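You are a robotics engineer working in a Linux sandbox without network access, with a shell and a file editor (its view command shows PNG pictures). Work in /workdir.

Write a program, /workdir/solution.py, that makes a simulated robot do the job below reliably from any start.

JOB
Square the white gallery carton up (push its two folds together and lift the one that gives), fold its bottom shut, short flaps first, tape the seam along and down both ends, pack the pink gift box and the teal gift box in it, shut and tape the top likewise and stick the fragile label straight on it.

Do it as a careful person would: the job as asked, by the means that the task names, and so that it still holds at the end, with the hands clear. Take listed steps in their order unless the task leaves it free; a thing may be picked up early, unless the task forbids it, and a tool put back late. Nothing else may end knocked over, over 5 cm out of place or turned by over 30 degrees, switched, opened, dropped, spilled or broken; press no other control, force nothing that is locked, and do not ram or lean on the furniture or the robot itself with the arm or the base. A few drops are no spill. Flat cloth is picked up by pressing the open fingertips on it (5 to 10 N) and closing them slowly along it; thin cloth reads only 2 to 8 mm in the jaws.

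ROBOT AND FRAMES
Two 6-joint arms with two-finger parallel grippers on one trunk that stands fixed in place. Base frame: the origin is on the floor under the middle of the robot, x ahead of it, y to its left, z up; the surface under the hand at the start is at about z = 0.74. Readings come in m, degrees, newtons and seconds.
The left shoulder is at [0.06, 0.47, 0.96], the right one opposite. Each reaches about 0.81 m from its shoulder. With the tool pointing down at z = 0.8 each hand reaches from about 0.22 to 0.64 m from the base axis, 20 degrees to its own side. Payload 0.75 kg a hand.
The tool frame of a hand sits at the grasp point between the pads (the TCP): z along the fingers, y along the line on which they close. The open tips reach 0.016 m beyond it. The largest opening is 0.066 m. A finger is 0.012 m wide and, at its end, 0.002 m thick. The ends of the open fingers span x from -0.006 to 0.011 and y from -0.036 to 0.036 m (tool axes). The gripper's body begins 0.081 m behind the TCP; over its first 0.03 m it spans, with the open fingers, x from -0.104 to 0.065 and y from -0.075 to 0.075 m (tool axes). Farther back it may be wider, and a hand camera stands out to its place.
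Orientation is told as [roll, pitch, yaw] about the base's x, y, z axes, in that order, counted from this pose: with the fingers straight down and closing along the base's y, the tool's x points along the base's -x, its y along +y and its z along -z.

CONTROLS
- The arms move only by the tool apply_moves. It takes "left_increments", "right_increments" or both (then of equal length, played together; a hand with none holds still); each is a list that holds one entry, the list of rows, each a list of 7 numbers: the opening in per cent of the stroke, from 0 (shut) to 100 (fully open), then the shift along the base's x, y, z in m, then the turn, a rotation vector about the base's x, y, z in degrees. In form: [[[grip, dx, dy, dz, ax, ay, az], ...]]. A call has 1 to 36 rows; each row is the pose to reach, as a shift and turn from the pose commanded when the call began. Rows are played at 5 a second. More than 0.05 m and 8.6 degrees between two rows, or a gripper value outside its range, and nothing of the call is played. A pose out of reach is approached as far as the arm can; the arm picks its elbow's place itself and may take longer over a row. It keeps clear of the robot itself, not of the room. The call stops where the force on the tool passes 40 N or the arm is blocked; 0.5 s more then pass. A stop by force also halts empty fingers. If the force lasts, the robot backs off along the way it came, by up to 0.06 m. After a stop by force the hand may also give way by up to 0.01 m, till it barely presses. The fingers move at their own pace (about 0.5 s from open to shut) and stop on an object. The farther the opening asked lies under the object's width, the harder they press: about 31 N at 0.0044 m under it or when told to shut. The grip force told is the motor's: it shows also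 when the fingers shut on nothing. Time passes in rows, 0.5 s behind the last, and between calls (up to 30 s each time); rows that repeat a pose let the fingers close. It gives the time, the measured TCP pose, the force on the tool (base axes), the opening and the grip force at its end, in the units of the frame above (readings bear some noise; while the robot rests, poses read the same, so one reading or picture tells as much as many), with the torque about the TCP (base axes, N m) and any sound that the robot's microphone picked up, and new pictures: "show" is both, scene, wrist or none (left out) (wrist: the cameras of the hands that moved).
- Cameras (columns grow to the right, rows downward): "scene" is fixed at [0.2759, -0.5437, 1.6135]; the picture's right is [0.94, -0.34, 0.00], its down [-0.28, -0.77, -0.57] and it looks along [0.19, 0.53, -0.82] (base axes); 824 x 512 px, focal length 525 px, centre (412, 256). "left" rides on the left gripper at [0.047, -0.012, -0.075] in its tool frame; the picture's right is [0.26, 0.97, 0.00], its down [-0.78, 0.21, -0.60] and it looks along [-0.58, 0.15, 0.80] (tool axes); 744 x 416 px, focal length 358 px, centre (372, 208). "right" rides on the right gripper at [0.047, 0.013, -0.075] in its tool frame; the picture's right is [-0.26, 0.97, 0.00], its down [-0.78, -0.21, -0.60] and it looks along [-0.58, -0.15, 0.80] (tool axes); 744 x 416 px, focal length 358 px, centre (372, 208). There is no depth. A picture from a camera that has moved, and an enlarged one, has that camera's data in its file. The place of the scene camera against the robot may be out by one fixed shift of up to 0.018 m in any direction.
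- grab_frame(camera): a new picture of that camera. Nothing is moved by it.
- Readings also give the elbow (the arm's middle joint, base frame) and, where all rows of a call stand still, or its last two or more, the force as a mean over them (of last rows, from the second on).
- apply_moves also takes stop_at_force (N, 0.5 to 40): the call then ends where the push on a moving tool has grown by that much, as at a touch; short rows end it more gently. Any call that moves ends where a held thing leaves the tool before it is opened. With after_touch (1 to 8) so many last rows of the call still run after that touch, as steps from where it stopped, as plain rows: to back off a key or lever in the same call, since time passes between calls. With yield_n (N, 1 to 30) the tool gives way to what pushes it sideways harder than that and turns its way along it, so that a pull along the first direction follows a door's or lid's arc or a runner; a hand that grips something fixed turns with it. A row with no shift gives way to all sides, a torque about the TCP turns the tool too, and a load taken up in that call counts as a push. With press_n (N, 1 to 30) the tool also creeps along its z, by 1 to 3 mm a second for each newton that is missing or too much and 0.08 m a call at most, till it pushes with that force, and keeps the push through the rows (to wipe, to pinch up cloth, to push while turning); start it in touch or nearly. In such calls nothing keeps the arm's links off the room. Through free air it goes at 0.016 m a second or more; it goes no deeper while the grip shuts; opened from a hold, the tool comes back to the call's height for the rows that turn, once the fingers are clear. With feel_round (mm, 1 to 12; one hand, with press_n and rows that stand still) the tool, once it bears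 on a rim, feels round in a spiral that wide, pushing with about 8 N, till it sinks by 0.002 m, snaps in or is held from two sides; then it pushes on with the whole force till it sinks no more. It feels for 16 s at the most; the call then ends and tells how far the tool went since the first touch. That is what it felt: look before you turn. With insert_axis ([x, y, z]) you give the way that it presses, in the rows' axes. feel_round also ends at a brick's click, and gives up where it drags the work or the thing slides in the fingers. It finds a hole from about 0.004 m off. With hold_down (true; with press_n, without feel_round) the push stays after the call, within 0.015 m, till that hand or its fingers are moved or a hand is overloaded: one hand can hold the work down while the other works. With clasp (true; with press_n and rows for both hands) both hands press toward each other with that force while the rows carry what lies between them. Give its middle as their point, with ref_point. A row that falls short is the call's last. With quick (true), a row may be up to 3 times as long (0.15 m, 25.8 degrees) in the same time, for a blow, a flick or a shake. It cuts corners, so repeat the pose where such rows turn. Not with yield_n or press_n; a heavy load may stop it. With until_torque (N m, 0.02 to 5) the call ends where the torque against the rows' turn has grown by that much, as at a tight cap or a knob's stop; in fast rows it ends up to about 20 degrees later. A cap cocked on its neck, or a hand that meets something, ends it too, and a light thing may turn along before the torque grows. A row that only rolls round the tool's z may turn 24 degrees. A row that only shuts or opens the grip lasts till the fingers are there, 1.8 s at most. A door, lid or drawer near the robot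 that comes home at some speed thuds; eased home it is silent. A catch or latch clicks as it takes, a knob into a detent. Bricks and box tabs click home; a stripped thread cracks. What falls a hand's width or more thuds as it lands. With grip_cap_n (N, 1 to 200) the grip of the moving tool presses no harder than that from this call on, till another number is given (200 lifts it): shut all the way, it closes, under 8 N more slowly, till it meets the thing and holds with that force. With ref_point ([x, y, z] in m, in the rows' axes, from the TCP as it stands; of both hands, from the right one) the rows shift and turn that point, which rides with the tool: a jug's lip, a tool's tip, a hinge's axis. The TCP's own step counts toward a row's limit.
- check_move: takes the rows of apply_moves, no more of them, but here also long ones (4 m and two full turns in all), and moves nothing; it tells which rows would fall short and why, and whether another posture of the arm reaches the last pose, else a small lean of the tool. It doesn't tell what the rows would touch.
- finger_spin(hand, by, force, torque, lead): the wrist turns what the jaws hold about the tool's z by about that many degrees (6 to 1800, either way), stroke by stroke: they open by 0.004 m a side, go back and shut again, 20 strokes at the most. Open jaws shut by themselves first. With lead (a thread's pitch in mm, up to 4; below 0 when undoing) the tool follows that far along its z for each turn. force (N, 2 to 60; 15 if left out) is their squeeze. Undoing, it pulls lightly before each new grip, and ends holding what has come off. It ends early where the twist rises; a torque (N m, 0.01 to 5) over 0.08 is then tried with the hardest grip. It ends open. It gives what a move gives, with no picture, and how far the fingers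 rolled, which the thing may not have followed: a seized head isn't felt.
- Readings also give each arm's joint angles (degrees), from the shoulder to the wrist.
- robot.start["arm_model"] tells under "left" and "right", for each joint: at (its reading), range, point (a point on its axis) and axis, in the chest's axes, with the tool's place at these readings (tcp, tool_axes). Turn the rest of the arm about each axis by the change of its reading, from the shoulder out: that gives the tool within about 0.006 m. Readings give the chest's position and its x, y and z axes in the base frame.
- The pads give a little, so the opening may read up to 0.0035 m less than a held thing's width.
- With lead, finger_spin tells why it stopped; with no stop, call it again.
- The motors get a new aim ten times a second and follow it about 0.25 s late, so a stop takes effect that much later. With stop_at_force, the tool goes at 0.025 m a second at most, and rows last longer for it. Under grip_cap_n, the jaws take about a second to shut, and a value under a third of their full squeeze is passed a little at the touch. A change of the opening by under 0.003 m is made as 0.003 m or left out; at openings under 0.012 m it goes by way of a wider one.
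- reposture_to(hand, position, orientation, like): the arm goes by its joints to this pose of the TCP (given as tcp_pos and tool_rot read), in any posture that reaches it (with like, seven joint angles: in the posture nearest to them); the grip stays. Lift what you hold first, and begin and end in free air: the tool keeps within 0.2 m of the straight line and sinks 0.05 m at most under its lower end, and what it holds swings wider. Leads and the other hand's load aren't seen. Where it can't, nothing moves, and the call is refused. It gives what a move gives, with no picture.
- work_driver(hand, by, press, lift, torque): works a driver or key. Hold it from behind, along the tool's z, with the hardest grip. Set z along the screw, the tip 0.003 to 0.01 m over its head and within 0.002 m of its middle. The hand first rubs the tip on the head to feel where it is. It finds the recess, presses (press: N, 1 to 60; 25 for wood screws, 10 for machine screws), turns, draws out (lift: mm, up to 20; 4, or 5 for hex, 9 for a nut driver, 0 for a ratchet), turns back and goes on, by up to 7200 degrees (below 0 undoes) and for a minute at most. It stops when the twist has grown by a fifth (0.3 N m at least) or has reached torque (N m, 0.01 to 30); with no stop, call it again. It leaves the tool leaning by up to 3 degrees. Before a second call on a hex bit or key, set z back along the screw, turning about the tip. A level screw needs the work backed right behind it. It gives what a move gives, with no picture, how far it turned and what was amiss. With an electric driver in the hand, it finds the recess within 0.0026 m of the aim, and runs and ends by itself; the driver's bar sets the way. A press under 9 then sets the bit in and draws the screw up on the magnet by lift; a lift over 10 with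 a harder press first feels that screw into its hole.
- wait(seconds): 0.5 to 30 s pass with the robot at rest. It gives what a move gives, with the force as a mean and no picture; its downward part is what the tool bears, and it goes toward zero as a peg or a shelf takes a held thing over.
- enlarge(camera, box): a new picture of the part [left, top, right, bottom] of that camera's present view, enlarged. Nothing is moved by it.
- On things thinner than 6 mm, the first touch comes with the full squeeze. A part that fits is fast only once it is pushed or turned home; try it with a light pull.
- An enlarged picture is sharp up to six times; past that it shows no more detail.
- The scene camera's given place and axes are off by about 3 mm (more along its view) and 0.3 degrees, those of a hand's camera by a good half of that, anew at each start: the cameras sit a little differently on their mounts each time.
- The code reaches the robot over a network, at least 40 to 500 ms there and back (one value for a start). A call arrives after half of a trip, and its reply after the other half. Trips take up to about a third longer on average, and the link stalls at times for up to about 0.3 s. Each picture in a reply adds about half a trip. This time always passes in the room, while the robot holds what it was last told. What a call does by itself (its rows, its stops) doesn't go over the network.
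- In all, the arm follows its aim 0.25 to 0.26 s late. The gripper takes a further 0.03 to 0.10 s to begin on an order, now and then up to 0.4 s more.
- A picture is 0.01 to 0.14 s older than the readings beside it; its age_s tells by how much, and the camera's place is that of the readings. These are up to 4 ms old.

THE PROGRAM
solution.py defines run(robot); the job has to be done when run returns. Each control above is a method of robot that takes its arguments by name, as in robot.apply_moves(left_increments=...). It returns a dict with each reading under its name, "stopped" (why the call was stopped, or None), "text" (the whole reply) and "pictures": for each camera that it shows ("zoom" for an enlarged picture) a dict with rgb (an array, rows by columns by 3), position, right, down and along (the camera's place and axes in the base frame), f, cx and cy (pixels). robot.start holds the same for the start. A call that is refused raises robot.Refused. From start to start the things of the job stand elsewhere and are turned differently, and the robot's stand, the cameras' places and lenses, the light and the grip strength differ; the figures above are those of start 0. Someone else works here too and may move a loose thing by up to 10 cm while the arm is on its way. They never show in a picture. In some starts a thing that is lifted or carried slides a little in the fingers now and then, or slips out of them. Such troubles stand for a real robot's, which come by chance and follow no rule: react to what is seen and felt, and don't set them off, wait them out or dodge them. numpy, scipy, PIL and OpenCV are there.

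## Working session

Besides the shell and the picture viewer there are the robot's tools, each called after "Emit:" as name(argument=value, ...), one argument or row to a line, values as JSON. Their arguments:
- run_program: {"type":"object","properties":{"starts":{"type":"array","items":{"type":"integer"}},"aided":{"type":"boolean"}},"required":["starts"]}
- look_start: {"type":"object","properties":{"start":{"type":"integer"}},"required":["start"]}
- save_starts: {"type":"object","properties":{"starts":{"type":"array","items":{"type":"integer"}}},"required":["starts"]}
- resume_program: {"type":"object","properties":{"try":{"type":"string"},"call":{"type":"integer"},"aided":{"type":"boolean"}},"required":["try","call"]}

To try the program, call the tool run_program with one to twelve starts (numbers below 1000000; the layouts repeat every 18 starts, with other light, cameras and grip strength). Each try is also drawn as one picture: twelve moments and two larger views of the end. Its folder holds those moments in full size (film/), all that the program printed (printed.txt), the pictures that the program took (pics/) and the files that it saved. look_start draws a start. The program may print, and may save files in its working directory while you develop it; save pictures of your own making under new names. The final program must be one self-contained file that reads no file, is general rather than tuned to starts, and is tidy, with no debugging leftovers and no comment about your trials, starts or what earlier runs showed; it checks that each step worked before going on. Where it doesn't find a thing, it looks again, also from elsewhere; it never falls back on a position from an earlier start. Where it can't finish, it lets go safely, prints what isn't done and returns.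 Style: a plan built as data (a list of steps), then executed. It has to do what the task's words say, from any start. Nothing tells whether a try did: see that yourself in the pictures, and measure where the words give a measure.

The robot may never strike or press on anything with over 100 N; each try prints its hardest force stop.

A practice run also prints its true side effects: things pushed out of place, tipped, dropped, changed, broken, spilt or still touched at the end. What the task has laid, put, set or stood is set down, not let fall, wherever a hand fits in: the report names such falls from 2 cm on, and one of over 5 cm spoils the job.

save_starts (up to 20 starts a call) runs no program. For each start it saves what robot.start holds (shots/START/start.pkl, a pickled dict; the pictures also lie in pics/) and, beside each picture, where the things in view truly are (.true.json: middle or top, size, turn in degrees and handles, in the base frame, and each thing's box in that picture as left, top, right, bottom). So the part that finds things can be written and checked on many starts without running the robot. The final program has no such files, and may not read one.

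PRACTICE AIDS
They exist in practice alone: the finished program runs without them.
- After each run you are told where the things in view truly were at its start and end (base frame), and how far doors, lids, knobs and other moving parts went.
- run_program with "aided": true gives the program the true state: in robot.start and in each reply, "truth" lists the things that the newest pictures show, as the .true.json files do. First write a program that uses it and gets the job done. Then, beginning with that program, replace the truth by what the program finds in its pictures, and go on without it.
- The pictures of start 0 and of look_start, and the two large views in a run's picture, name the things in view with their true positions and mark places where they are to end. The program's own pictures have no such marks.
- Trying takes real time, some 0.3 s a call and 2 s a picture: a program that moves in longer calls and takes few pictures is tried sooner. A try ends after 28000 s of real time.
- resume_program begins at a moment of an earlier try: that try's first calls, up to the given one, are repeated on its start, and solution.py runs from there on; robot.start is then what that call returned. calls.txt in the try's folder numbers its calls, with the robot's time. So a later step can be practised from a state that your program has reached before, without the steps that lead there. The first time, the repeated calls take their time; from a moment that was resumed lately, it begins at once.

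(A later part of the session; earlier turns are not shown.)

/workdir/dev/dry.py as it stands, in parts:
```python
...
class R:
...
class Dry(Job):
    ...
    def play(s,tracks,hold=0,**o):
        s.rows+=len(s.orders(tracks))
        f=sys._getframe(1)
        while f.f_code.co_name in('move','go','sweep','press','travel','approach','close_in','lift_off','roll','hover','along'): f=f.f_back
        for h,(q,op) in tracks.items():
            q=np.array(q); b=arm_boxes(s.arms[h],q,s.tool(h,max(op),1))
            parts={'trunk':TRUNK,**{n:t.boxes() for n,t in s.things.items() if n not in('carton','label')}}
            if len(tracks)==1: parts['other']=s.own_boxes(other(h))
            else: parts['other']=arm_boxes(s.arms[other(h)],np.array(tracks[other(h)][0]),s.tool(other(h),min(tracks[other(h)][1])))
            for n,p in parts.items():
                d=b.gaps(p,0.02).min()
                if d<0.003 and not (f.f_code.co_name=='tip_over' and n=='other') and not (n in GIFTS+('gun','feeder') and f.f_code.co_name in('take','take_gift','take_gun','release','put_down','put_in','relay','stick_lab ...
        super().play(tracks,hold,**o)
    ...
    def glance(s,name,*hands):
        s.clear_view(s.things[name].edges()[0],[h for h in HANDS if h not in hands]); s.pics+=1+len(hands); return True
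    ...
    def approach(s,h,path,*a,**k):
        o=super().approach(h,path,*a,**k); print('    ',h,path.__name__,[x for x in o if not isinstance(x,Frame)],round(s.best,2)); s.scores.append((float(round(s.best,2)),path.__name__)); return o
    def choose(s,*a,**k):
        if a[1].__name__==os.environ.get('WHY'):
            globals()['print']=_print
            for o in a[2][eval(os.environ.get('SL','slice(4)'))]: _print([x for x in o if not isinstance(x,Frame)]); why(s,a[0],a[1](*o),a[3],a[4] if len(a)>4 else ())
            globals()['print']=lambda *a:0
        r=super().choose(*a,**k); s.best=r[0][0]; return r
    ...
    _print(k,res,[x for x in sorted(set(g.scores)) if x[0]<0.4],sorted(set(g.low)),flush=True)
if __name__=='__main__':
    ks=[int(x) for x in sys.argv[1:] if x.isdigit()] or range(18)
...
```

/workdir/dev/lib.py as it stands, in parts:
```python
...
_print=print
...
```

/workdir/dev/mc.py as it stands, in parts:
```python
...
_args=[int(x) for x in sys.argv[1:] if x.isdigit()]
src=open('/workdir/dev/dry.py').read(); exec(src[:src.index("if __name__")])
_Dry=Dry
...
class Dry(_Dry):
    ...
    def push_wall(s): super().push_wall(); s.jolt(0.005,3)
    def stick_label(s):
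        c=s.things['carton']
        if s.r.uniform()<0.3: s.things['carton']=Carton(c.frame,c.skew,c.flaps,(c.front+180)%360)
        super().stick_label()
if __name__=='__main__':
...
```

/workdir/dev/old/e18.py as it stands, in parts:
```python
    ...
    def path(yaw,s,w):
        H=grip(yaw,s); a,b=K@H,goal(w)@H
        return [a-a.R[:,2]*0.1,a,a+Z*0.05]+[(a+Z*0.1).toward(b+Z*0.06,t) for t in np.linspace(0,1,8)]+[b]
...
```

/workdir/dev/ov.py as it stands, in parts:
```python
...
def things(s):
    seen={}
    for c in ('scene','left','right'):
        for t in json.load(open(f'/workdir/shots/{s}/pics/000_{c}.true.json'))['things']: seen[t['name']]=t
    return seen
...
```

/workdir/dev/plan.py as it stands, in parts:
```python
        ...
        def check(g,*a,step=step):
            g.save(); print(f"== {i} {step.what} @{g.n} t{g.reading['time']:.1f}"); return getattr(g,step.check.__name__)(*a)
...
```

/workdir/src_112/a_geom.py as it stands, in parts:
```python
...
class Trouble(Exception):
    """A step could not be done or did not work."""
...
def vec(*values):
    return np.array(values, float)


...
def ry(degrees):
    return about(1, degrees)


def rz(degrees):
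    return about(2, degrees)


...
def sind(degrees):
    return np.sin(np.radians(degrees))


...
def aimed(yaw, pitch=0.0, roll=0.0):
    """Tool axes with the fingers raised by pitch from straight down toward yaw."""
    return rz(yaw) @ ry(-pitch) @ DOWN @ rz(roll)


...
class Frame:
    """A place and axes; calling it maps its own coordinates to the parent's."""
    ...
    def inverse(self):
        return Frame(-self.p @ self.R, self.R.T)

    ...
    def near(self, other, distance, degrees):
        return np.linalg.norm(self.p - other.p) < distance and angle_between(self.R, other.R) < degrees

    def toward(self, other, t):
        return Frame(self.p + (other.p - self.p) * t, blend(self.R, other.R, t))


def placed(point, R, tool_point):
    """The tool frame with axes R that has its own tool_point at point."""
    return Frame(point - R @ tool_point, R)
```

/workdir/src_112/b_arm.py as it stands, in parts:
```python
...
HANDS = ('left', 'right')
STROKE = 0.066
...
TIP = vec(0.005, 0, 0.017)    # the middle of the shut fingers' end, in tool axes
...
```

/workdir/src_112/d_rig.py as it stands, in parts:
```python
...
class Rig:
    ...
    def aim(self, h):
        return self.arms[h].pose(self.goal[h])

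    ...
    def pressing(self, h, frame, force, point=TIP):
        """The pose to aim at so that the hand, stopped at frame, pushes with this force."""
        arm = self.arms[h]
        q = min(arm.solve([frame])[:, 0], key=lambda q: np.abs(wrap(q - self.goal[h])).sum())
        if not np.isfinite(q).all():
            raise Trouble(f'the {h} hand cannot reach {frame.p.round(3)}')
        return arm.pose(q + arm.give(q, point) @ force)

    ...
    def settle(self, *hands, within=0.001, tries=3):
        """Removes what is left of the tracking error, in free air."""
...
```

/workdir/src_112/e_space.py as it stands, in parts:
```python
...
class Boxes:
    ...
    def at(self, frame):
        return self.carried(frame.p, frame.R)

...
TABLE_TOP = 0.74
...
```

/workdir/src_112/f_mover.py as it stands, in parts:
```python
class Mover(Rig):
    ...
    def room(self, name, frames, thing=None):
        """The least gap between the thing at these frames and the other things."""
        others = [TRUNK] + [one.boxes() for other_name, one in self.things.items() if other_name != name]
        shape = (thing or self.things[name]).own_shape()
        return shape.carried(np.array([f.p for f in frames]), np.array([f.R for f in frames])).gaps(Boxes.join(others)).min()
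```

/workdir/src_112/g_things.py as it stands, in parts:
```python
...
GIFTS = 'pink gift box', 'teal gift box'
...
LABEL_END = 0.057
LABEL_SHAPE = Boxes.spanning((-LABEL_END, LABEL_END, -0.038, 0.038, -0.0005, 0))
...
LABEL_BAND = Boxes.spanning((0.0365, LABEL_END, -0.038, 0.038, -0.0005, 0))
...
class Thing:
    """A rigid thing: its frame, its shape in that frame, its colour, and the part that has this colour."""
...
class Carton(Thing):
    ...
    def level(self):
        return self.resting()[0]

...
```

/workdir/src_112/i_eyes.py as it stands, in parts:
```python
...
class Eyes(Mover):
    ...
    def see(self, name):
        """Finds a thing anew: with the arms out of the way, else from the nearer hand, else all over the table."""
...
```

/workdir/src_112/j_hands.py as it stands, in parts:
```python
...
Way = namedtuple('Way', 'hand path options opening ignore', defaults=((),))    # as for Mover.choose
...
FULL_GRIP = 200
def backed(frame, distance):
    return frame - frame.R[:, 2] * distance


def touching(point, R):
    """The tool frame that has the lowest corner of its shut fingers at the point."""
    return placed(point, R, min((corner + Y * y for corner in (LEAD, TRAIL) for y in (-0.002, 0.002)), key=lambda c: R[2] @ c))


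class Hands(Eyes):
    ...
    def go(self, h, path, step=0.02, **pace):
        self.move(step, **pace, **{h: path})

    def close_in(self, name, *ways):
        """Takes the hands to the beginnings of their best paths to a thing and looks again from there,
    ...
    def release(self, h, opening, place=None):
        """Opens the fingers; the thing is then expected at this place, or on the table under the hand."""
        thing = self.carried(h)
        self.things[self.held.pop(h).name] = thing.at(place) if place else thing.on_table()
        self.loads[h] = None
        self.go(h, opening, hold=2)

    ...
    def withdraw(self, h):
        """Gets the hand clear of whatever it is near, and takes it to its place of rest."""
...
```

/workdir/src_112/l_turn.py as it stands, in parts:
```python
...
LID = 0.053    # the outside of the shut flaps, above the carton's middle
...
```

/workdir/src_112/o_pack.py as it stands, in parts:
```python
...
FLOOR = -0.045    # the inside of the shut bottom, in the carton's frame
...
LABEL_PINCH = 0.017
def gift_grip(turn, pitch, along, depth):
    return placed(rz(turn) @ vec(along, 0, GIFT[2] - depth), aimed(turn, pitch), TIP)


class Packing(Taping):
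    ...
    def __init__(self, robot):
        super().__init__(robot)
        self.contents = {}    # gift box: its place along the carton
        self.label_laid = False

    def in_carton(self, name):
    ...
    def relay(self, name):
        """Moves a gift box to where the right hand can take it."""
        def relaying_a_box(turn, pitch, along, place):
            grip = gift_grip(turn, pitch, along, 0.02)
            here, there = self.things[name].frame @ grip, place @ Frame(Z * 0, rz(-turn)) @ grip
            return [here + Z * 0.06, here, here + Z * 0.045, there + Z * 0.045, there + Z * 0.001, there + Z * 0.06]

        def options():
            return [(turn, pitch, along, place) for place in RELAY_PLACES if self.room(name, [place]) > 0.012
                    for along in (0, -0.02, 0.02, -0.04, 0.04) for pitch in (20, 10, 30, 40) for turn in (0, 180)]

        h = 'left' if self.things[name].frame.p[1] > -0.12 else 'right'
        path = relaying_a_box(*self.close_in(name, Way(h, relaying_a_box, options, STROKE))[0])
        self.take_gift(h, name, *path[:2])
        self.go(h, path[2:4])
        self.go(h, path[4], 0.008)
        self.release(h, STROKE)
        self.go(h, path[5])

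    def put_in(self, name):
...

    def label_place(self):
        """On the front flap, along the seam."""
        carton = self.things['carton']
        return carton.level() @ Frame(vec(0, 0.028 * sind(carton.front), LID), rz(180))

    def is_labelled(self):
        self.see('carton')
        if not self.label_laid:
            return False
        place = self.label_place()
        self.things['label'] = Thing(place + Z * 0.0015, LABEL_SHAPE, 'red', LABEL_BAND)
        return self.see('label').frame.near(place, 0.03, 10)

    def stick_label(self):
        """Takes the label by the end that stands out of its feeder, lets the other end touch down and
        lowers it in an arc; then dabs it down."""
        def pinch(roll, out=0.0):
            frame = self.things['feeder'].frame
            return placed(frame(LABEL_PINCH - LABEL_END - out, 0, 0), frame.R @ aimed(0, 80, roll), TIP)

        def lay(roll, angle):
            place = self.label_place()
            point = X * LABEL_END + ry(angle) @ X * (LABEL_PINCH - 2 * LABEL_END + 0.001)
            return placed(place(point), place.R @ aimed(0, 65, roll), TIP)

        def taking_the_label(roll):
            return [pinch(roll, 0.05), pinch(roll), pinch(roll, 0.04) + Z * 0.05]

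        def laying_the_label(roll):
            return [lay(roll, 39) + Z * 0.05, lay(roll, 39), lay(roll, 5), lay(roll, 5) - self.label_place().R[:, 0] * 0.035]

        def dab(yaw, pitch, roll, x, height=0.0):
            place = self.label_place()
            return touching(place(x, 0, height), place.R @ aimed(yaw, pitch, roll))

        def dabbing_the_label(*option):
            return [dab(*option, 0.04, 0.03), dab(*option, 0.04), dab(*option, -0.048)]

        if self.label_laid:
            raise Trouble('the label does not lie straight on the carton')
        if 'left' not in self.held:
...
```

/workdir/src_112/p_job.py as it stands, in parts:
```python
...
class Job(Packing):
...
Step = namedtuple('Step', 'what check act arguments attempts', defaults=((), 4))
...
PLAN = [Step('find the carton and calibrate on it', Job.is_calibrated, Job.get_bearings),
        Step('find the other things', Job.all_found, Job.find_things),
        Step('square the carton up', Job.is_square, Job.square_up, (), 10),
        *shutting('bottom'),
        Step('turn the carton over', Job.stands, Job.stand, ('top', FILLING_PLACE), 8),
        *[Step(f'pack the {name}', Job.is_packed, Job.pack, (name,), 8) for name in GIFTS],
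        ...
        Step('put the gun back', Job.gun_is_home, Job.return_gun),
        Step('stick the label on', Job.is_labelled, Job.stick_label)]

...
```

```bash
cd /workdir; python3 - <<'E'
exec(open('/workdir/dev/ed.py').read())
s=open('src/o_pack.py').read()
i=s.index("    def label_place(self):")
s=s[:i]+'''    def label_place(self):
        """On the front flap, along the seam."""
        carton = self.things['carton']
        return carton.level() @ Frame(vec(0, 0.028 * sind(carton.front), LID), rz(180))

    def is_labelled(self):
        self.see('carton')
        if self.label_state == 'waiting':
            return False
        place = self.label_place()
        self.things['label'] = Thing(place + Z * 0.0015, LABEL_SHAPE, 'red', LABEL_BAND)
        return self.see('label').frame.near(place, 0.03, 10)

    def lay_label(self):
        """Takes the label by the end that stands out of its feeder, lets the other end touch down and
        lowers it in an arc."""
        def pinch(yaw, pitch, roll):
            frame = self.things['feeder'].frame
            return placed(frame(LABEL_PINCH - LABEL_END, 0, 0), frame.R @ aimed(yaw, pitch, roll), TIP)

        def peeled(frame, share=1.0):
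            return frame + self.things['feeder'].frame.R @ vec(-0.04, 0, 0.05) * share

        def taking_the_label(*option):
            return [backed(pinch(*option), 0.033), pinch(*option), peeled(pinch(*option))]

        def lay(yaw, roll, angle):
            place = self.label_place()
            point = X * LABEL_END + ry(angle) @ X * (LABEL_PINCH - 2 * LABEL_END + 0.001)
            return placed(place(point), place.R @ ry(25) @ aimed(yaw, 90, roll), TIP)

        def laying_the_label(*option):
            low = lay(*option, 5)
            return [lay(*option, 39) + Z * 0.05, lay(*option, 39), low, low - self.label_place().R[:, 0] * 0.035]

        if self.label_state != 'waiting':
            raise Trouble('the label does not lie straight on the carton')
        if 'left' not in self.held:
            ways = self.choose('left', laying_the_label, [(yaw, roll) for yaw in (0, -10, 10, -20, 20) for roll in (90, -90)],
                               0.008, ('carton',))
            options = [(yaw, pitch, roll) for pitch in (80, 72) for _, (yaw, roll), _ in ways]
            option, = self.close_in('feeder', Way('left', taking_the_label, options, 0.024))
            self.go('left', pinch(*option), 0.01)
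            self.settle('left')
            self.go('left', 0.0, hold=3, options={'grip_cap_n': FULL_GRIP})
            label = Thing(self.things['feeder'].frame, LABEL_SHAPE)
            self.hold('left', 'label', label, label.frame.inverse() @ self.aim('left'))
            self.label_hold = option[::2]
            self.go('left', peeled(pinch(*option), 0.22), 0.004)
            self.go('left', [peeled(pinch(*option)), peeled(pinch(*option)) + Z * 0.05], 0.008)
        hold = self.approach('left', laying_the_label, [self.label_hold], None, ('carton',))
        self.glance('carton', 'left')
        self.go('left', lay(*hold, 39) + Z * 0.012, 0.01)
        self.settle('left')
        self.go('left', [lay(*hold, angle) for angle in (39, 34, 28, 22, 16, 10)], 0.004)
        self.settle('left', tries=1)
        self.go('left', lay(*hold, 5), 0.004)
        self.label_state = 'laid'
        self.release('left', 0.008, self.label_place())
        self.go('left', [lay(*hold, 5) + self.label_place().R @ vec(-back, 0, up)
                         for back, up in ((0.012, 0), (0.035, 0.003), (0.045, 0.03))], 0.003)

    def label_is_fast(self):
        return self.label_state == 'pressed' and self.is_labelled()

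    def dab_label(self):
        def dab(yaw, pitch, roll, x, height=0.0):
            place = self.label_place()
            return touching(place(x, 0, height), place.R @ aimed(yaw, pitch, roll))

        def dabbing_the_label(*option):
            return [dab(*option, 0.04, 0.03), dab(*option, 0.04), dab(*option, -0.048)]

        where = self.approach('left', dabbing_the_label, [
            (yaw, pitch, roll) for pitch in (55, 45, 65, 35) for yaw in (0, -15, 15, -30, 30) for roll in (0, 180)],
            0.0, ('carton', 'label'))
        self.glance('carton', 'left')
        for x in (0.04, 0.01, -0.02, -0.048):
            self.go('left', [dab(*where, x, 0.018), dab(*where, x, 0.004), self.pressing('left', dab(*where, x), -Z * 6),
                             dab(*where, x, 0.018)], 0.004)
        self.label_state = 'pressed'
'''
s=s.replace("        self.label_laid = False\n","        self.label_state = 'waiting'    # then 'laid', then 'pressed'\n        self.label_hold = None          # the hand's yaw and roll against the label\n")
s=s.replace("for along in (0, -0.02, 0.02, -0.04, 0.04) for pitch in (20, 10, 30, 40) for turn in (0, 180)]","for along in (0, -0.02, 0.02, -0.035, 0.035, -0.048, 0.048) for pitch in (20, 10, 30, 40, 55)\n                    for turn in (0, 180)]")
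open('src/o_pack.py','w').write(s)
s=open('src/p_job.py').read()
s=s.replace("        Step('stick the label on', Job.is_labelled, Job.stick_label)]","        Step('lay the label on', Job.is_labelled, Job.lay_label),\n        Step('press the label down', Job.label_is_fast, Job.dab_label)]")
open('src/p_job.py','w').write(s)
E
sed -i 's/def stick_label(s):/def lay_label(s):/; s/super().stick_label()/super().lay_label()/' dev/mc.py; sed -i "s/'stick_label'/'lay_label'/" dev/dry.py; grep -n "stick_label\|label_laid" -r src dev/*.py; time python3 dev/mc.py 0 60 2>&1 | cut -c1-260
```

```text
dev/t.py:10:g.stick_label()
0 ok [(0.33, 'laying_the_gun'), (0.34, 'taking_the_gun'), (0.38, 'dabbing_the_label')] ['slide:58 l-pink gift box -11', 'slide:59 l-pink gift box -8']
1 ok [] ['push_wall:125 l-trunk 3']
2 ok [] ['slide:58 l-teal gift box -20', 'slide:59 l-teal gift box -15']
3 ok [(0.35, 'folding_a_short_flap')] ['push_wall:125 l-pink gift box 2', 'slide:58 l-teal gift box -15', 'slide:59 l-teal gift box -10']
4 ok [(0.38, 'laying_the_gun'), (0.39, 'taking_the_gun')] []
5 ok [(0.17, 'folding_a_short_flap')] []
6 ok [] []
7 pack the teal gift box: the left hand cannot reach [0.376 0.018 0.813] (joints [  55.   34.  111.  180.   21. -180.]) ['pack:49', 'relay:72', 'go:22', 'move:169'] [] []
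8 ok [(0.13, 'folding_a_short_flap')] ['push_wall:125 l-trunk 3']
9 ok [(0.36, 'dabbing_the_label')] []
10 ok [(0.16, 'folding_a_short_flap'), (0.19, 'packing_a_box')] ['push_wall:125 l-pink gift box 1', 'slide:58 l-pink gift box -10']
11 ok [(0.37, 'dabbing_the_label')] []
12 ok [(0.33, 'folding_a_short_flap')] []
13 ok [] ['slide:58 l-teal gift box -20', 'slide:59 l-teal gift box -15']
14 ok [(0.12, 'laying_the_label'), (0.13, 'sliding_the_carton'), (0.35, 'dabbing_the_label')] ['slide:58 l-pink gift box -19', 'slide:59 l-pink gift box -16']
15 ok [] []
16 ok [(0.38, 'relaying_a_box')] []
17 ok [(0.2, 'packing_a_box')] ['push_wall:125 l-pink gift box 2', 'slide:58 l-teal gift box 1', 'slide:59 l-teal gift box 2', 'steady_carton:228 l-feeder -1', 'tape:127 l-feeder 1']
18 ok [(0.33, 'dabbing_the_label'), (0.34, 'folding_a_short_flap')] ['slide:58 l-pink gift box -10', 'slide:58 l-teal gift box -7', 'slide:59 l-pink gift box -7', 'slide:59 l-teal gift box -7']
19 ok [(0.36, 'folding_a_short_flap')] []
20 pack the teal gift box: the left hand cannot reach [0.376 0.018 0.813] (joints [  55.   34.  111.  180.   21. -180.]) ['pack:49', 'relay:72', 'go:22', 'move:169'] [] ['slide:50 l-pink gift box -6', 'slide:58 l-pink gift box -21', 'slide:59 l-pink gift box -
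21 ok [] []
22 pack the pink gift box: the left hand has no posture for relaying a box ['pack:49', 'relay:70', 'close_in:29', 'approach:58', 'approach:77', 'choose:64'] [(0.37, 'folding_a_short_flap')] ['slide:58 l-teal gift box -19', 'slide:59 l-teal gift box -14']
23 pack the teal gift box: the left hand cannot reach [0.376 0.018 0.813] (joints [  55.   34.  111.  180.   21. -180.]) ['pack:49', 'relay:72', 'go:22', 'move:169'] [] ['push_wall:125 l-trunk 3']
24 ok [(0.33, 'dabbing_the_label')] []
25 ok [] []
26 ok [] ['carry:56 r-pink gift box 2', 'slide:50 l-pink gift box 3', 'slide:58 l-pink gift box -10', 'slide:59 l-pink gift box -2']
27 ok [] ['push_wall:125 l-trunk 3', 'slide:58 l-teal gift box -11', 'slide:59 l-teal gift box -7']
28 ok [(0.18, 'relaying_a_box'), (0.36, 'laying_the_gun'), (0.38, 'taking_the_gun')] []
29 ok [(0.38, 'laying_the_label')] []
30 ok [(0.37, 'folding_a_short_flap'), (0.39, 'laying_the_label')] ['slide:58 l-pink gift box -1', 'slide:59 l-pink gift box -1']
32 pack the teal gift box: the left hand cannot reach [0.376 0.018 0.813] (joints [  55.   34.  111.  180.   21. -180.]) ['pack:49', 'relay:72', 'go:22', 'move:169'] [] ['slide:58 l-pink gift box -11', 'slide:58 l-teal gift box -20', 'slide:59 l-feeder 2', 'sl
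31 ok [(0.36, 'laying_the_gun'), (0.37, 'taking_the_gun')] []
33 pack the teal gift box: the left hand has no posture for relaying a box ['pack:49', 'relay:70', 'close_in:29', 'approach:58', 'approach:77', 'choose:64'] [(0.29, 'folding_a_short_flap')] ['slide:58 l-pink gift box -13', 'slide:58 l-teal gift box -9', 'slide
35 ok [(0.16, 'sliding_the_carton')] ['slide:50 l-pink gift box -9', 'slide:58 l-pink gift box -21', 'slide:59 l-pink gift box -17']
34 ok [] ['push_wall:125 l-trunk 3']
37 pack the teal gift box: the left hand cannot reach [0.376 0.018 0.813] (joints [  55.   34.  111.  180.   21. -180.]) ['pack:49', 'relay:72', 'go:22', 'move:169'] [(0.35, 'relaying_a_box')] ['slide:58 l-pink gift box -20', 'slide:59 l-pink gift box -15']
36 ok [(0.32, 'dabbing_the_label')] []
38 pack the teal gift box: the left hand cannot reach [0.376 0.018 0.813] (joints [  55.   34.  111.  180.   21. -180.]) ['pack:49', 'relay:72', 'go:22', 'move:169'] [] []
39 ok [(0.2, 'folding_a_short_flap')] ['push_wall:125 l-trunk 3']
40 ok [(0.34, 'laying_the_gun'), (0.35, 'folding_a_short_flap'), (0.36, 'taking_the_gun')] []
41 ok [] ['push_wall:125 l-trunk 3']
42 ok [] ['push_wall:125 l-trunk 3']
43 ok [] ['push_wall:125 l-trunk 3']
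44 ok [(0.17, 'folding_a_short_flap'), (0.22, 'dabbing_the_label')] []
45 pack the teal gift box: the left hand cannot reach [0.376 0.018 0.813] (joints [  55.   34.  111.  180.   21. -180.]) ['pack:49', 'relay:72', 'go:22', 'move:169'] [] []
46 ok [] ['push_wall:125 l-trunk 3']
47 pack the teal gift box: the left hand has no posture for relaying a box ['pack:49', 'relay:70', 'close_in:29', 'approach:58', 'approach:77', 'choose:64'] [] ['slide:58 l-pink gift box -5', 'slide:59 l-pink gift box -5']
48 pack the teal gift box: the left hand has no posture for relaying a box ['pack:49', 'relay:70', 'close_in:29', 'approach:58', 'approach:77', 'choose:64'] [] []
49 ok [] []
50 ok [] ['slide:58 l-teal gift box -4', 'slide:59 l-teal gift box -3']
51 ok [] ['push_wall:125 l-trunk 3']
52 pack the teal gift box: the left hand cannot reach [0.376 0.018 0.813] (joints [  55.   34.  111.  180.   21. -180.]) ['pack:49', 'relay:72', 'go:22', 'move:169'] [] []
53 ok [] ['slide:58 l-feeder -11', 'slide:58 l-teal gift box -13', 'slide:59 l-feeder -11', 'slide:59 l-teal gift box -10', 'withdraw:108 l-feeder -4']
54 ok [] []
56 ok [(0.34, 'folding_a_short_flap')] []
55 pack the teal gift box: the left hand has no posture for relaying a box ['pack:49', 'relay:70', 'close_in:29', 'approach:58', 'approach:77', 'choose:64'] [] ['push_wall:125 l-trunk 3']
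57 ok [(0.34, 'dabbing_the_label')] ['push_wall:125 l-trunk 3', 'slide:58 l-pink gift box 3', 'slide:58 l-teal gift box -6', 'slide:59 l-teal gift box -3']
58 ok [(0.22, 'folding_a_short_flap'), (0.29, 'relaying_a_box')] []
59 ok [(0.38, 'folding_a_short_flap')] ['slide:58 l-teal gift box -19', 'slide:59 l-teal gift box -15', 'steady_carton:228 l-feeder -2', 'tape:127 l-feeder -1']
real	4m57.547s
user	8m55.962s
sys	0m4.118s
```

```bash
cd /workdir; python3 - <<'E'
exec(open('/workdir/dev/ed.py').read())
s=open('src/o_pack.py').read()
s=s.replace("""            return [here + Z * 0.06, here, here + Z * 0.045, there + Z * 0.045, there + Z * 0.001, there + Z * 0.06]
""","""            over = [here.toward(there, t) + Z * 0.045 for t in np.linspace(0, 1, 5)]
            return [here + Z * 0.06, here, *over, there + Z * 0.001, there + Z * 0.06]
""")
s=s.replace("""        self.go(h, path[2:4])
        self.go(h, path[4], 0.008)
        self.release(h, STROKE)
        self.go(h, path[5])
""","""        self.go(h, path[2:-2])
        self.go(h, path[-2], 0.008)
        self.release(h, STROKE)
        self.go(h, path[-1])
""")
open('src/o_pack.py','w').write(s)
E
sed -i 's/p.map(f,\[.*\],1)/p.map(f,[7,20,22,33,47,48,55,28],1)/' /tmp/a.py; time python3 /tmp/a.py | cut -c1-500; cat src/l_turn.py
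```

```text
22 the left hand has no posture for relaying a box 0 [] [] {'pink': ([312, 114], -76), 'teal': ([436, 68], -93), 'feed': ([535, 85], 4), 'cart': ([444, -268], 114)}
33 the left hand has no posture for relaying a box 210 [('feeder1', 90), ('reach0', 84), ('reach6', 14), ('reach5', 8), ('feeder3', 4)] [((13, 'feeder3'), [0, 55, -0.048]), ((12, 'feeder3'), [0, 55, -0.048])] {'teal': ([480, 85], -95), 'feed': ([579, 95], -7), 'cart': ([437, -271], 113)}
47 the left hand has no posture for relaying a box 210 [('reach0', 123), ('limit1', 84), ('feeder1', 3)] [((-11, 'feeder1'), [0, 20, -0.048]), ((-11, 'feeder1'), [0, 20, -0.048])] {'teal': ([547, 96], -111), 'feed': ([650, 117], 7), 'cart': ([444, -274], 115)}
48 the left hand has no posture for relaying a box 210 [('reach0', 90), ('feeder1', 85), ('reach6', 12), ('limit1', 9), ('reach5', 8)] [((-4, 'feeder1'), [0, 40, -0.048]), ((-4, 'feeder1'), [0, 40, -0.048])] {'teal': ([529, 110], -110), 'feed': ([624, 91], 4), 'cart': ([444, -267], 117)}
55 the left hand has no posture for relaying a box 210 [('feeder1', 93), ('reach0', 78), ('reach6', 17), ('limit1', 9), ('reach5', 6)] [((-3, 'feeder1'), [180, 10, 0]), ((-3, 'feeder1'), [180, 10, 0])] {'teal': ([553, 170], -96), 'feed': ([638, 207], -9), 'cart': ([442, -267], 115)}


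# --------------------------------------------------------- turning the carton

FOLDING_PLACE = Frame(vec(0.42, -0.15, 0), rz(133))    # where both hands reach all flaps and the whole seam
FILLING_PLACE = Frame(vec(0.44, -0.27, 0), rz(115))    # where the right hand reaches into it
LID = 0.053    # the outside of the shut flaps, above the carton's middle


class Turning(Squaring):
    """Stands the carton on either end at a place of work."""

    def __init__(self, robot):
        super().__init__(robot)
        self.end = 'bottom'    # the end toward which the carton's z points

    def stands(self, end, place):
        if end != self.end:
            self.end, self.things['carton'] = end, self.things['carton'].from_other_end()
        carton = self.things['carton'] = self.see('carton').facing(place.R[:, 0])
        return carton.frame.near(place + Z * carton.frame.p[2], 0.012, 4)

    def stand(self, end, place):
        if self.things['carton'].frame.R[2, 2] < -0.7:
            self.tip_over()
        else:
            self.carry(place)

    def low_way(self, goal, clearance):
        """Frames that take the carton to the goal, just clear of the table."""
        carton = self.things['carton']
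        return [carton.at(carton.frame.toward(goal, t)).on_table().frame + Z * clearance for t in np.linspace(0, 1, 9)]

    def carry(self, place):
        """Takes the carton by a flap and the wall under it, and stands it at the place."""
        clearance = 0.002 if self.things['carton'].frame.R[2, 2] > 0.7 else 0.025

        def carrying_the_carton(side, roll, lean, turn, slant=0):
            carton = self.things['carton']
            grip = carton.wall(side) @ Frame(Z * 0.056, rx(lean) @ tool_axes(-Z, X * roll))
            held = carton.frame.inverse() @ grip
            way = [frame @ held for frame in self.low_way(place @ Frame(Z * 0, rz(turn)), clearance)]
            down = way[-1] - Z * (clearance - 0.001)
            return [backed(grip, 0.1), grip] + way + [down, backed(down, 0.1)]

        def options():
            carton = self.things['carton']
            sides = [side for side in LONG + SHORT if carton.wall(side).R[2, 0] > -0.5 and carton.flaps[side, 1] < 12]
            turns = [turn for turn in (0, 180) if self.room('carton', self.low_way(
                place @ Frame(Z * 0, rz(turn)), clearance)[2:]) > 0.005]
            return [(side, roll, lean, turn) for side in sides for lean in (0, 15, -15) for roll in (1, -1) for turn in turns]

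        path = carrying_the_carton(*self.close_in('carton', Way('right', carrying_the_carton, options, 0.03))[0])
        self.go('right', path[1], 0.015)
        self.take('right', 'carton', (0.0005, 0.008))
        self.go('right', path[2:-2], 0.015, turn=4)
        self.go('right', path[-2], 0.006)
        self.release('right', 0.03)
        self.go('right', path[-1])

    def tip_over(self):
        """Lays the carton that stands on its open flaps on a long wall, those flaps toward the robot.
        The right hand pushes a short flap aside to take the near long flap by its end."""
        opening, inward = 0.028, 0.034

        def lower():
            return self.things['carton'].from_other_end().facing(FOLDING_PLACE.R[:, 0])

        def steady(yaw, pitch, roll, height=0.0):
            frame = lower().frame
            return placed(frame(0, 0, LID + height), frame.R @ aimed(yaw, pitch, roll), TIP)

        def steadying_the_carton(*option):
            return [steady(*option, 0.04), steady(*option)]

        def at_flap(depth):
            carton = lower()
            y = carton.frame.local(carton.flap(90, -1)(0, 0, 0.04))[1]
            return placed(carton.frame(-0.1035 + depth, y, -0.096), carton.frame.R @ aimed(0, 55), LEAD)

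        def way(x, y):
            turn = lower().frame.inverse() @ self.things['carton'].frame
            return self.low_way(Frame(vec(x, y, 0), rz(90) @ rx(90)) @ turn, 0.012)

        def tipping_the_carton(x, y):
            held = self.things['carton'].frame.inverse() @ at_flap(inward)
            frames = [frame @ held for frame in way(x, y)]
            down = frames[-1] - Z * 0.012
            return [at_flap(-0.025), at_flap(0), at_flap(inward)] + frames + [down, down - Y * 0.06]

        def options():
            return [(x, y) for y in (-0.1, -0.13, -0.16) for x in (0.46, 0.48) if self.room('carton', way(x, y)) > 0.008]

        place, where = self.close_in('carton', Way('right', tipping_the_carton, options, opening), Way(
            'left', steadying_the_carton,
            [(yaw, pitch, roll) for pitch in (60, 45) for yaw in (180, 160) for roll in (0, 180)], 0.05))
        path = tipping_the_carton(*place)
        self.go('left', steady(*where, 0.004), 0.01)
        self.press('left', steady(*where), -Z * 15)
        self.go('right', path[2], 0.004, hold=1)
        self.settle('right')
        self.take('right', 'carton', (0.0005, 0.008))
        self.lift_off('left', 0.06)
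        self.things['carton'] = self.carried('right')
        self.rest('left')
        self.go('right', path[3], 0.008)
        self.go('right', path[4:-2], 0.015, turn=4)
        self.go('right', path[-2], 0.008)
        self.release('right', opening)
        self.go('right', path[-1], 0.01)
        carton = self.things['carton']
        self.things['carton'] = carton.bent({(max(SHORT, key=lambda side: -carton.wall(side).p[1]), 1): 18})
real	0m36.498s
user	1m9.918s
sys	0m0.742s
```

```bash
cd /workdir; cat src/k_square.py src/d_rig.py
```

```text
# -------------------------------------------------------- squaring the carton

FLAT = -76    # under this skew, the carton counts as flat


class Squaring(Hands):
    """Opens the flat carton and sets it square."""

    def is_square(self):
        return abs(self.see('carton').skew) < 11

    def square_up(self):
        carton, place = self.things['carton'], self.handy_place()
        if carton.skew >= FLAT:
            with contextlib.suppress(NoPosture):
                return self.push_wall()
        elif carton.base().near(place, 0.014, 5):
            return self.lift_fold()
        try:
            self.slide(place, {'left': 0.03, 'right': 0.24})
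        except NoPosture:
            self.slide(Frame(place.p, carton.base().R), {HANDS[int(carton.frame.p[1] < 0)]: 0.17})

    def handy_place(self):
        """A place for the carton's base, near its own, with the open end toward the left arm and room to unfold."""
        carton = self.things['carton']
        ys = np.clip(max(carton.base().p[1], -0.1) + vec(0, -0.02, 0.02, -0.035, 0.04, -0.05, 0.07, -0.07), -0.17, -0.02)
        places = [Frame(vec(0.46, y, carton.base().p[2]), rz(np.interp(y, (-0.17, -0.02), (-23, -10)))) for y in ys]
        return max(places, key=lambda place: min(0.004, *(
            self.room('carton', [place @ shape.base().inverse() @ shape.frame], shape)
            for shape in (carton.sheared(-88), carton.sheared(45)))))

    def slide(self, place, spots):
        """Presses the lying carton flat and drags it; each hand's fingertip is so far from the left fold."""
        def on(base, angle, h, yaw, pitch, height=0.0):
            point = vec(-0.03 * (len(spots) - 1), LENGTH / 2 - max(0, spots[h] - WIDTH), CARD + height)
            return touching(base(point - rx(-angle) @ Y * min(spots[h], WIDTH)), base.R @ aimed(yaw, pitch))

        def sliding_the_carton(*option):
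            base, angle = self.things['carton'].base(), self.things['carton'].skew + 90
            return [on(base, angle, *option, 0.04), on(base, angle, *option, 0.004), on(base, 0, *option), on(place, 0, *option)]

        options = self.close_in('carton', *[Way(h, sliding_the_carton, [
            (h, -yaw * self.arms[h].side, pitch) for pitch in (25, 40, 55) for yaw in (45, 20, 70)], 0.0) for h in spots])
        carton = self.things['carton']
        base, angles = carton.base(), np.linspace(carton.skew + 90, 0, 5)
        self.move(0.008, **{o[0]: [on(base, angle, *o, 0.004) for angle in angles] for o in options})
        self.move(0.004, hold=1, **{o[0]: self.pressing(o[0], on(base, 0, *o), -Z * 8) for o in options})
        drags = {}
        for o in options:
            height = np.clip(self.pose(o[0]).p[2] - on(base, 0, *o).p[2], -0.005, 0.003)
            frames = [on(base.toward(place, t), 0, *o, height) for t in np.linspace(0, 1, 6)]
            way = frames[-1].p - frames[0].p
            force = 3 * way / (np.linalg.norm(way) + 0.01) - Z * 9
            drags[o[0]] = [self.pressing(o[0], frame, force) for frame in frames]
        self.move(0.005, 2, 1, **drags)
        self.move(0.008, **{o[0]: [self.pose(o[0]) + Z * 0.005] + [on(place, angle, *o, 0.02) for angle in angles[::-1]]
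                            for o in options})
        self.things['carton'] = carton.at(place @ base.inverse() @ carton.frame)

    def scoop(self, x, angle, radius=0.127, out=0.004):
        """The right hand, with its lower finger under the wall that rises at this angle to the free fold."""
        base = self.things['carton'].base()
        point = vec(x, -LENGTH / 2, 0) + rx(-angle) @ vec(0, -radius, -out)
        return placed(base(point), base.R @ rx(45) @ DOWN, fingertip(-1))

    def lift_fold(self):
        """The left hand holds the lower layer down by the ledge that its longer flap leaves;
        the right one gets a finger under the fold that gives and swings it up toward the other."""
        def pin(roll, y, x, z):
            base = self.things['carton'].base()
            return touching(base(x - CREASE[0] - FLAP, y, z - CARD), base.R @ aimed(0, 42, roll))

        def under(radius, z):
            return self.scoop(-0.1, 0, radius, CARD - z)

        def pinning_the_ledge(*where):
            return [pin(*where, -0.016, 0.04), pin(*where, 0, 0.005)]

        def lifting_the_fold():
            return [under(0.155, 0.04), under(0.131, 0.001), self.scoop(-0.1, 35), self.scoop(-0.1, 70)]

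        _, where = self.close_in('carton', Way('right', lifting_the_fold, [()], STROKE), Way(
            'left', pinning_the_ledge, [(roll, y) for y in (-0.02, -0.005, 0.01) for roll in (90, -90)], 0.0))
        self.move(0.01, left=pin(*where, -0.015, 0.008), right=under(0.148, 0.008))
        self.settle('left', 'right')
        self.press('left', pin(*where, -0.015, 0), -Z * 4)
        self.feel_down('right', self.pressing('right', under(0.148, -0.001), -Z * 6, fingertip(-1)))
        left, right = self.tip_height('left'), self.pose('right')(fingertip(-1))[2] - TABLE_TOP
        self.move(0.004, left=pin(*where, -0.012, left + 0.006), right=under(0.146, right + 0.001))
        self.settle('left')
        self.go('left', pin(*where, 0.001, left + 0.006), 0.003, hold=1)
        self.press('left', self.pose('left') - Z * (self.tip_height('left') - left - 0.003), -Z * 4)
        print('ledge', mm([left, right]), round((self.tip_height('left') - left) * 1000, 1))
        if not 0.0015 < self.tip_height('left') - left < 0.0052:
            raise Trouble('the finger has missed the lower flap')
        self.go('right', under(0.13, right + 0.001), 0.003)
        self.go('right', [self.scoop(-0.1, angle) for angle in range(10, 71, 10)], 0.01, hold=3)
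        self.go('right', [self.scoop(-0.1, angle) for angle in range(60, 14, -5)] + [self.scoop(-0.1, 15, 0.17)], 0.01)
        self.things['carton'] = self.things['carton'].sheared(-63)
        self.lift_off('left', 0.015)
        self.go('left', pin(*where, -0.016, 0.04))

    def push_wall(self):
        """With the lower flap held down, pushes the short wall far past upright, since it springs back."""
        def pin(lean, pitch, roll, y, x=0.0, z=0.0):
            base = self.things['carton'].base()
            return touching(base(x - 0.111, y, z), base.R @ rx(-lean) @ aimed(0, pitch, roll))

        def holding_the_flap(*option):
            return [pin(*option, -0.022, 0.05), pin(*option, -0.014, 0.012), pin(*option)]

        def pushing_the_wall():
            start = self.things['carton'].skew + 90
            return ([self.scoop(-0.02, start, 0.15, 0.02), self.scoop(-0.02, start, 0.127, 0.015)]
                    + [self.scoop(-0.02, angle) for angle in np.linspace(start, 145, 20)])

        options = [(lean, pitch, roll, y) for y in (-0.02, 0, 0.02) for lean in (0, 12) for pitch in (48, 52)
                   for roll in (0, 90, -90)]
        where, _ = self.close_in('carton', Way('left', holding_the_flap, options, 0.0),
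                                 Way('right', pushing_the_wall, [()], STROKE))
        self.go('left', [pin(*where, -0.014, 0.012), pin(*where, 0, 0.008)], 0.008)
        self.press('left', pin(*where), -Z * 8)
        self.go('right', pushing_the_wall()[1:], 0.015)
        self.call('wait', seconds=4)
        self.go('right', [self.scoop(-0.02, angle) for angle in range(140, 74, -5)] + [self.scoop(-0.02, 75, 0.15, 0.04)], 0.012)
        self.things['carton'] = self.things['carton'].sheared(-5)
        self.lift_off('left', 0.012)
        self.go('left', pin(*where, -0.022, 0.05))
# ------------------------------------------------------------------ motion

class Drive:
    """How far each joint's order has to lead it against sag and friction; learnt on the way."""

    def __init__(self):
        self.up, self.down = JOINT_FRICTION.copy(), -JOINT_FRICTION
        self.way = np.zeros(6)         # the way each joint last went, from -1 to 1
        self.learnt_at = np.full(6, 999.0)

    def order(self, q, way):
        return q - joint_sag(q) + (1 + way) / 2 * self.up + (1 - way) / 2 * self.down

    def learn(self, q, miss):
        miss = 0.6 * np.clip(miss, -1.5, 1.5) * (np.abs(self.way) > 0.8)
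        elsewhere = np.abs(q - self.learnt_at).max() > 8
        self.up += miss * ((self.way > 0) | elsewhere)
        self.down += miss * ((self.way < 0) | elsewhere)
        middle, half = (self.up + self.down) / 2, (self.up - self.down) / 2
        half = np.clip(half, 0.4 * JOINT_FRICTION, 1.8 * JOINT_FRICTION)
        self.up, self.down, self.learnt_at = middle + half, middle - half, q


class Rig:
    """Moves the hands to true poses."""

    def __init__(self, robot):
        self.robot, self.reading = robot, dict(robot.start)
        self.arms = {h: Arm(h) for h in HANDS}
        self.drives = {h: Drive() for h in HANDS}
        self.goal = {h: self.q(h) for h in HANDS}         # joint readings aimed at
        self.command = {h: self.read_pose(h) for h in HANDS}    # what the robot was last told
        self.adrift = set(HANDS)                          # hands whose command is known only roughly
        self.opening = {h: STROKE for h in HANDS}
        self.loads = {h: None for h in HANDS}             # boxes that ride on a tool, in its axes
        self.scene_errors = np.zeros(6)

    def call(self, name, **arguments):
        try:
            reply = getattr(self.robot, name)(**arguments)
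        except self.robot.Refused as refusal:
            raise Trouble(f'{name} was refused: {refusal}')
        self.reading.update(reply)
        return reply

    def read_pose(self, h):
        R = Rotation.from_euler('xyz', self.reading[h + '_tool_rot'], degrees=True).as_matrix()
        return Frame(self.reading[h + '_tcp_pos'], R @ DOWN)

    def q(self, h):
        """The joint readings, refined by the tool pose, which is told more finely."""
        coarse = np.delete(np.array(self.reading[h + '_joint angles'], float), 2)
        pose = self.read_pose(h)
        fine = self.arms[h].solve_nominal(pose.p, pose.R)
        return next((q for q in (fine, flipped(fine)) if np.abs(q - coarse).max() < 0.5), coarse)

    def pose(self, h):
        return self.arms[h].pose(self.q(h))

    def aim(self, h):
        return self.arms[h].pose(self.goal[h])

    def force(self, h):
        return np.array(self.reading[h + '_ft_force'], float)

    def pressing(self, h, frame, force, point=TIP):
        """The pose to aim at so that the hand, stopped at frame, pushes with this force."""
        arm = self.arms[h]
        q = min(arm.solve([frame])[:, 0], key=lambda q: np.abs(wrap(q - self.goal[h])).sum())
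        if not np.isfinite(q).all():
            raise Trouble(f'the {h} hand cannot reach {frame.p.round(3)}')
        return arm.pose(q + arm.give(q, point) @ force)

    def effort(self, h, point=TIP):
        """The force with which this point of the hand pushes, from how far the joints lag."""
        q = self.q(h)
        weight = 1 / (JOINT_FRICTION + 0.2)
        return np.linalg.lstsq(self.arms[h].give(q, point) * weight[:, None], (self.goal[h] - q) * weight)[0]

    def width(self, h):
        return self.reading[h + '_gripper_width']

    def view(self, camera, picture=None):
        picture = picture or self.call('grab_frame', camera=camera)['pictures'][camera]
        view = View(picture) if camera == 'scene' else View(picture, self.arms[camera], self.q(camera))
        view.frame = view.camera(self.scene_errors if camera == 'scene' else self.arms[camera].errors)
        return view

    def repose(self, h, q):
        """Goes to joint readings by an absolute order, after which the command is known exactly.
        Tells whether the robot took the order."""
        pose = self.arms[h].nominal(q - joint_sag(q))
        rpy = Rotation.from_matrix(pose.R @ DOWN).as_euler('xyz', degrees=True)
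        try:
            self.call('reposture_to', hand=h, position=pose.p.tolist(), orientation=rpy.tolist(),
                      like=np.insert(q, 2, 0).tolist())
        except Trouble:
            return False
        self.command[h], self.goal[h], self.drives[h].way = pose, q, np.zeros(6)
        self.adrift.discard(h)
        return True

    def orders(self, tracks):
        """Rows of {hand: (ordered pose, opening, joint angles, way)}, each short enough to be played."""
        last = {h: (self.command[h], self.opening[h], self.goal[h], self.drives[h].way) for h in tracks}
        rows = []
        for i in range(len(next(iter(tracks.values()))[0])):
            row = {}
            for h, (joints, openings) in tracks.items():
                step, way = joints[i] - last[h][2], last[h][3]
                way = way + (np.sign(step) - way) * (1 - np.exp(-(step / 0.03) ** 2))
                row[h] = self.arms[h].nominal(self.drives[h].order(joints[i], way)), openings[i], joints[i], way
            n = 1 + int(max(max(np.linalg.norm(row[h][0].p - last[h][0].p) / 0.049,
                                angle_between(row[h][0].R, last[h][0].R) / 8.4) for h in row))
            rows += [{h: (last[h][0].toward(row[h][0], k / n), *row[h][1:]) for h in row} for k in range(1, n + 1)]
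            last = row
        return rows

    def play(self, tracks, hold=0, **options):
        """Plays {hand: (rows of joint angles, openings)}, then stands for hold rows."""
        rows = self.orders(tracks)
        rows += rows[-1:] * hold
        while rows:
            part = rows[:-(-len(rows) // -(-len(rows) // 36))]
            increments = {h + '_increments': [[[float(np.clip(100 * row[h][1] / STROKE, 0, 100)),
                                                *(row[h][0].p - self.command[h].p).tolist(),
                                                *rotvec(row[h][0].R @ self.command[h].R.T).tolist()] for row in part]]
                          for h in tracks}
            reply = self.call('apply_moves', **increments, **options)
            stopped = reply['stopped']
            self.adrift |= {h for h in HANDS if stopped or f'{h} hand out of reach' in reply['text']}
            if not stopped:
                for h in tracks:
                    self.command[h], self.opening[h], self.goal[h], self.drives[h].way = part[-1][h]
                rows = rows[len(part):]
                continue
            found = re.search(r'row (\d+)', stopped)
            played = int(np.clip(int(found.group(1)), 1, len(part))) if found else 1
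            for h in tracks:
                self.opening[h], self.goal[h], self.drives[h].way = part[played - 1][h][1], self.q(h), np.zeros(6)
                self.command[h] = self.arms[h].nominal(self.goal[h] - joint_sag(self.goal[h]))
            if 'left the tool' not in stopped:
                raise Trouble(f'the move was stopped: {stopped}')
            for h in tracks:
                if self.loads[h] is not None and self.call('wait', seconds=1.5)[h + '_gripper_width'] < 0.015:
                    raise Slipped(stopped)
            rows = rows[played:]    # nothing is lost: a flap has slipped free, or the load has only shifted
            if rows:
                rows = self.orders({h: ([row[h][2] for row in rows], [row[h][1] for row in rows]) for h in tracks})

    def move(self, step=0.03, turn=5.5, hold=0, options=None, **paths):
        """Moves one hand or both along straight pieces. A waypoint is a Frame,
        an opening, or both as a pair; the hands reach their n-th waypoints together."""
        paths = {h: w if isinstance(w, list) else [w] for h, w in paths.items()}
        now = {h: (self.aim(h), self.opening[h]) for h in paths}
        frames, openings = {h: [now[h][0]] for h in paths}, {h: [] for h in paths}
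        for i in range(max(map(len, paths.values()))):
            then = {}
            for h, path in paths.items():
                w = path[min(i, len(path) - 1)]
                then[h] = w if isinstance(w, tuple) else (w, now[h][1]) if isinstance(w, Frame) else (now[h][0], w)
            n = max(1, *(int(np.ceil(max(np.linalg.norm(then[h][0].p - now[h][0].p) / step,
                                         angle_between(now[h][0].R, then[h][0].R) / turn) - 1e-6)) for h in paths))
            for h in paths:
                for t in np.arange(1, n + 1) / n:
                    frames[h].append(now[h][0].toward(then[h][0], t))
                    openings[h].append(now[h][1] + (then[h][1] - now[h][1]) * t)
            now = then
        tracks = {h: (self.arms[h].follow(frames[h], self.goal[h])[1:], openings[h]) for h in paths}
        self.play(tracks, hold, **(options or {}))

    def sweep(self, h, corners, opening=None):
        """Follows straight pieces in joint space. Rows cannot take the wrist through its straight posture."""
        arm, rows, q = self.arms[h], [], self.goal[h]
        for corner in corners:
            line = q + (corner - q) * np.linspace(0, 1, 41)[:, None]
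            _, _, p, R = arm.chain(line)
            cost = np.max([np.linalg.norm(np.diff(p, axis=0), axis=1) / 0.034,
                           np.linalg.norm(rotvec(R[1:] @ R[:-1].transpose(0, 2, 1)), axis=1) / 6.0,
                           np.abs(np.diff(line, axis=0)).max(1) / 8.0], axis=0) + 1e-9
            total = np.r_[0, np.cumsum(cost)]
            n = int(np.ceil(total[-1]))
            rows += [q + (corner - q) * np.interp(total[-1] * (k + 1) / n, total, np.linspace(0, 1, 41))
                     for k in range(n)]
            q = corner
        opening = self.opening[h] if opening is None else opening
        for straight, run in itertools.groupby(range(len(rows)), lambda i: abs(rows[i][4]) < 8):
            run = list(run)
            if not (straight and self.repose(h, rows[min(run[-1] + 1, len(rows) - 1)])):
                self.play({h: ([rows[i] for i in run], [opening] * len(run))})

    def settle(self, *hands, within=0.001, tries=3):
        """Removes what is left of the tracking error, in free air."""
        for _ in range(tries):
            tracks = {}
            for h in hands:
                q, goal = self.q(h), self.goal[h]
                if np.abs(self.aim(h)(TIP) - self.pose(h)(TIP)).max() > within:
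                    self.drives[h].learn(q, goal - q)
                    tracks[h] = [goal], [self.opening[h]]
                    self.goal[h] = np.where(np.abs(goal - q) > JOINT_PLAY, q, goal)
            if not tracks:
                return
            self.play(tracks)
```

```bash
cd /workdir; cat > /tmp/b.py <<'E'
import sys; sys.argv+=['x']
src0=open("/workdir/dev/dry.py").read(); exec(src0[:src0.rindex("if __name__")])
g=Dry(5); g.scores=[]
for st in PLAN[2:8]:
    for a in range(7):
        if getattr(g,st.check.__name__)(*st.arguments): break
        getattr(g,st.act.__name__)(*st.arguments)
        for h in HANDS: g.withdraw(h)
del g.things[GIFTS[1]]
n=GIFTS[0]; carton=g.things['carton']
def inside(turn, x, height): return carton.frame @ Frame(vec(x, 0, FLOOR + height), ry(-310 * x) @ rz(-90 - turn))
for psi in (-55,-35,-75):
  _print(psi)
  for x in (0.33,0.35,0.38,0.41,0.44):
    row=[]
    for y in (-0.09,-0.07,-0.05,-0.03,-0.01):
        P=Frame(vec(x,y,TABLE_TOP),rz(psi)); g.things[n]=g.things[n].at(P)
        def path(turn):
            grip = gift_grip(turn, 23, 0.035, 0.013); here=P@grip
            return [here + Z * 0.06, here, here + Z * 0.2]+[inside(turn, *place) @ grip for place in ((0, 0.19), (0, 0.05), (.04, 0.045), (.04, 0.014))]
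        def lp(turn,pitch,along):
            t=P@Frame(Z*0,rz(-turn))@gift_grip(turn,pitch,along,0.02); return [t+Z*0.06,t]
        try: a=g.choose('right',path,[(0,),(180,)],STROKE,(n,'carton'))[0][0]
        except NoPosture: a=0
        try: b=len(g.choose('left',lp,[(0,p,al) for p in (10,20,30,40,55) for al in (0,-.035,.035)],STROKE,(n,)))
        except NoPosture: b=0
        row.append(f'{a:.2f}/{b:2}/{g.room(n,[P])*1000:3.0f}')
    _print(x,*row)
E
python3 /tmp/b.py
```

```text
-55
0.33 0.78/14/ 43 0.78/13/ 50 0.77/13/ 50 0.77/13/ 50 0.72/12/ 50
0.35 0.78/12/ 33 0.78/13/ 50 0.77/12/ 50 0.77/13/ 50 0.72/12/ 50
0.38 0.78/11/ 18 0.77/10/ 35 0.77/11/ 50 0.72/12/ 50 0.72/12/ 50
0.41 0.78/ 9/  3 0.77/ 9/ 20 0.72/12/ 38 0.70/11/ 50 0.15/12/ 50
0.44 0.77/ 6/-12 0.72/ 9/  5 0.48/ 9/ 23 0.00/10/ 40 0.00/11/ 50
-35
0.33 0.78/13/ 39 0.78/13/ 50 0.78/14/ 50 0.78/14/ 50 0.77/14/ 50
0.35 0.78/11/ 29 0.78/13/ 47 0.78/13/ 50 0.78/14/ 50 0.77/14/ 50
0.38 0.78/12/ 14 0.78/12/ 32 0.78/14/ 49 0.78/14/ 50 0.34/15/ 50
0.41 0.78/ 9/ -1 0.78/12/ 17 0.78/12/ 34 0.39/14/ 50 0.00/14/ 50
0.44 0.00/ 7/  3 0.78/ 9/ 19 0.33/12/ 36 0.00/12/ 50 0.00/14/ 50
-75
0.33 0.77/14/ 40 0.77/14/ 50 0.77/15/ 50 0.76/15/ 50 0.73/15/ 50
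0.35 0.77/12/ 30 0.77/14/ 47 0.77/14/ 50 0.73/15/ 50 0.73/15/ 50
0.38 0.77/12/ 15 0.77/12/ 32 0.73/14/ 50 0.73/14/ 50 0.73/15/ 50
0.41 0.77/ 9/  0 0.73/12/ 18 0.73/12/ 38 0.73/14/ 50 0.69/14/ 50
0.44 0.38/ 9/ -9 0.73/ 9/ 11 0.73/12/ 30 0.51/11/ 49 0.00/12/ 50
```

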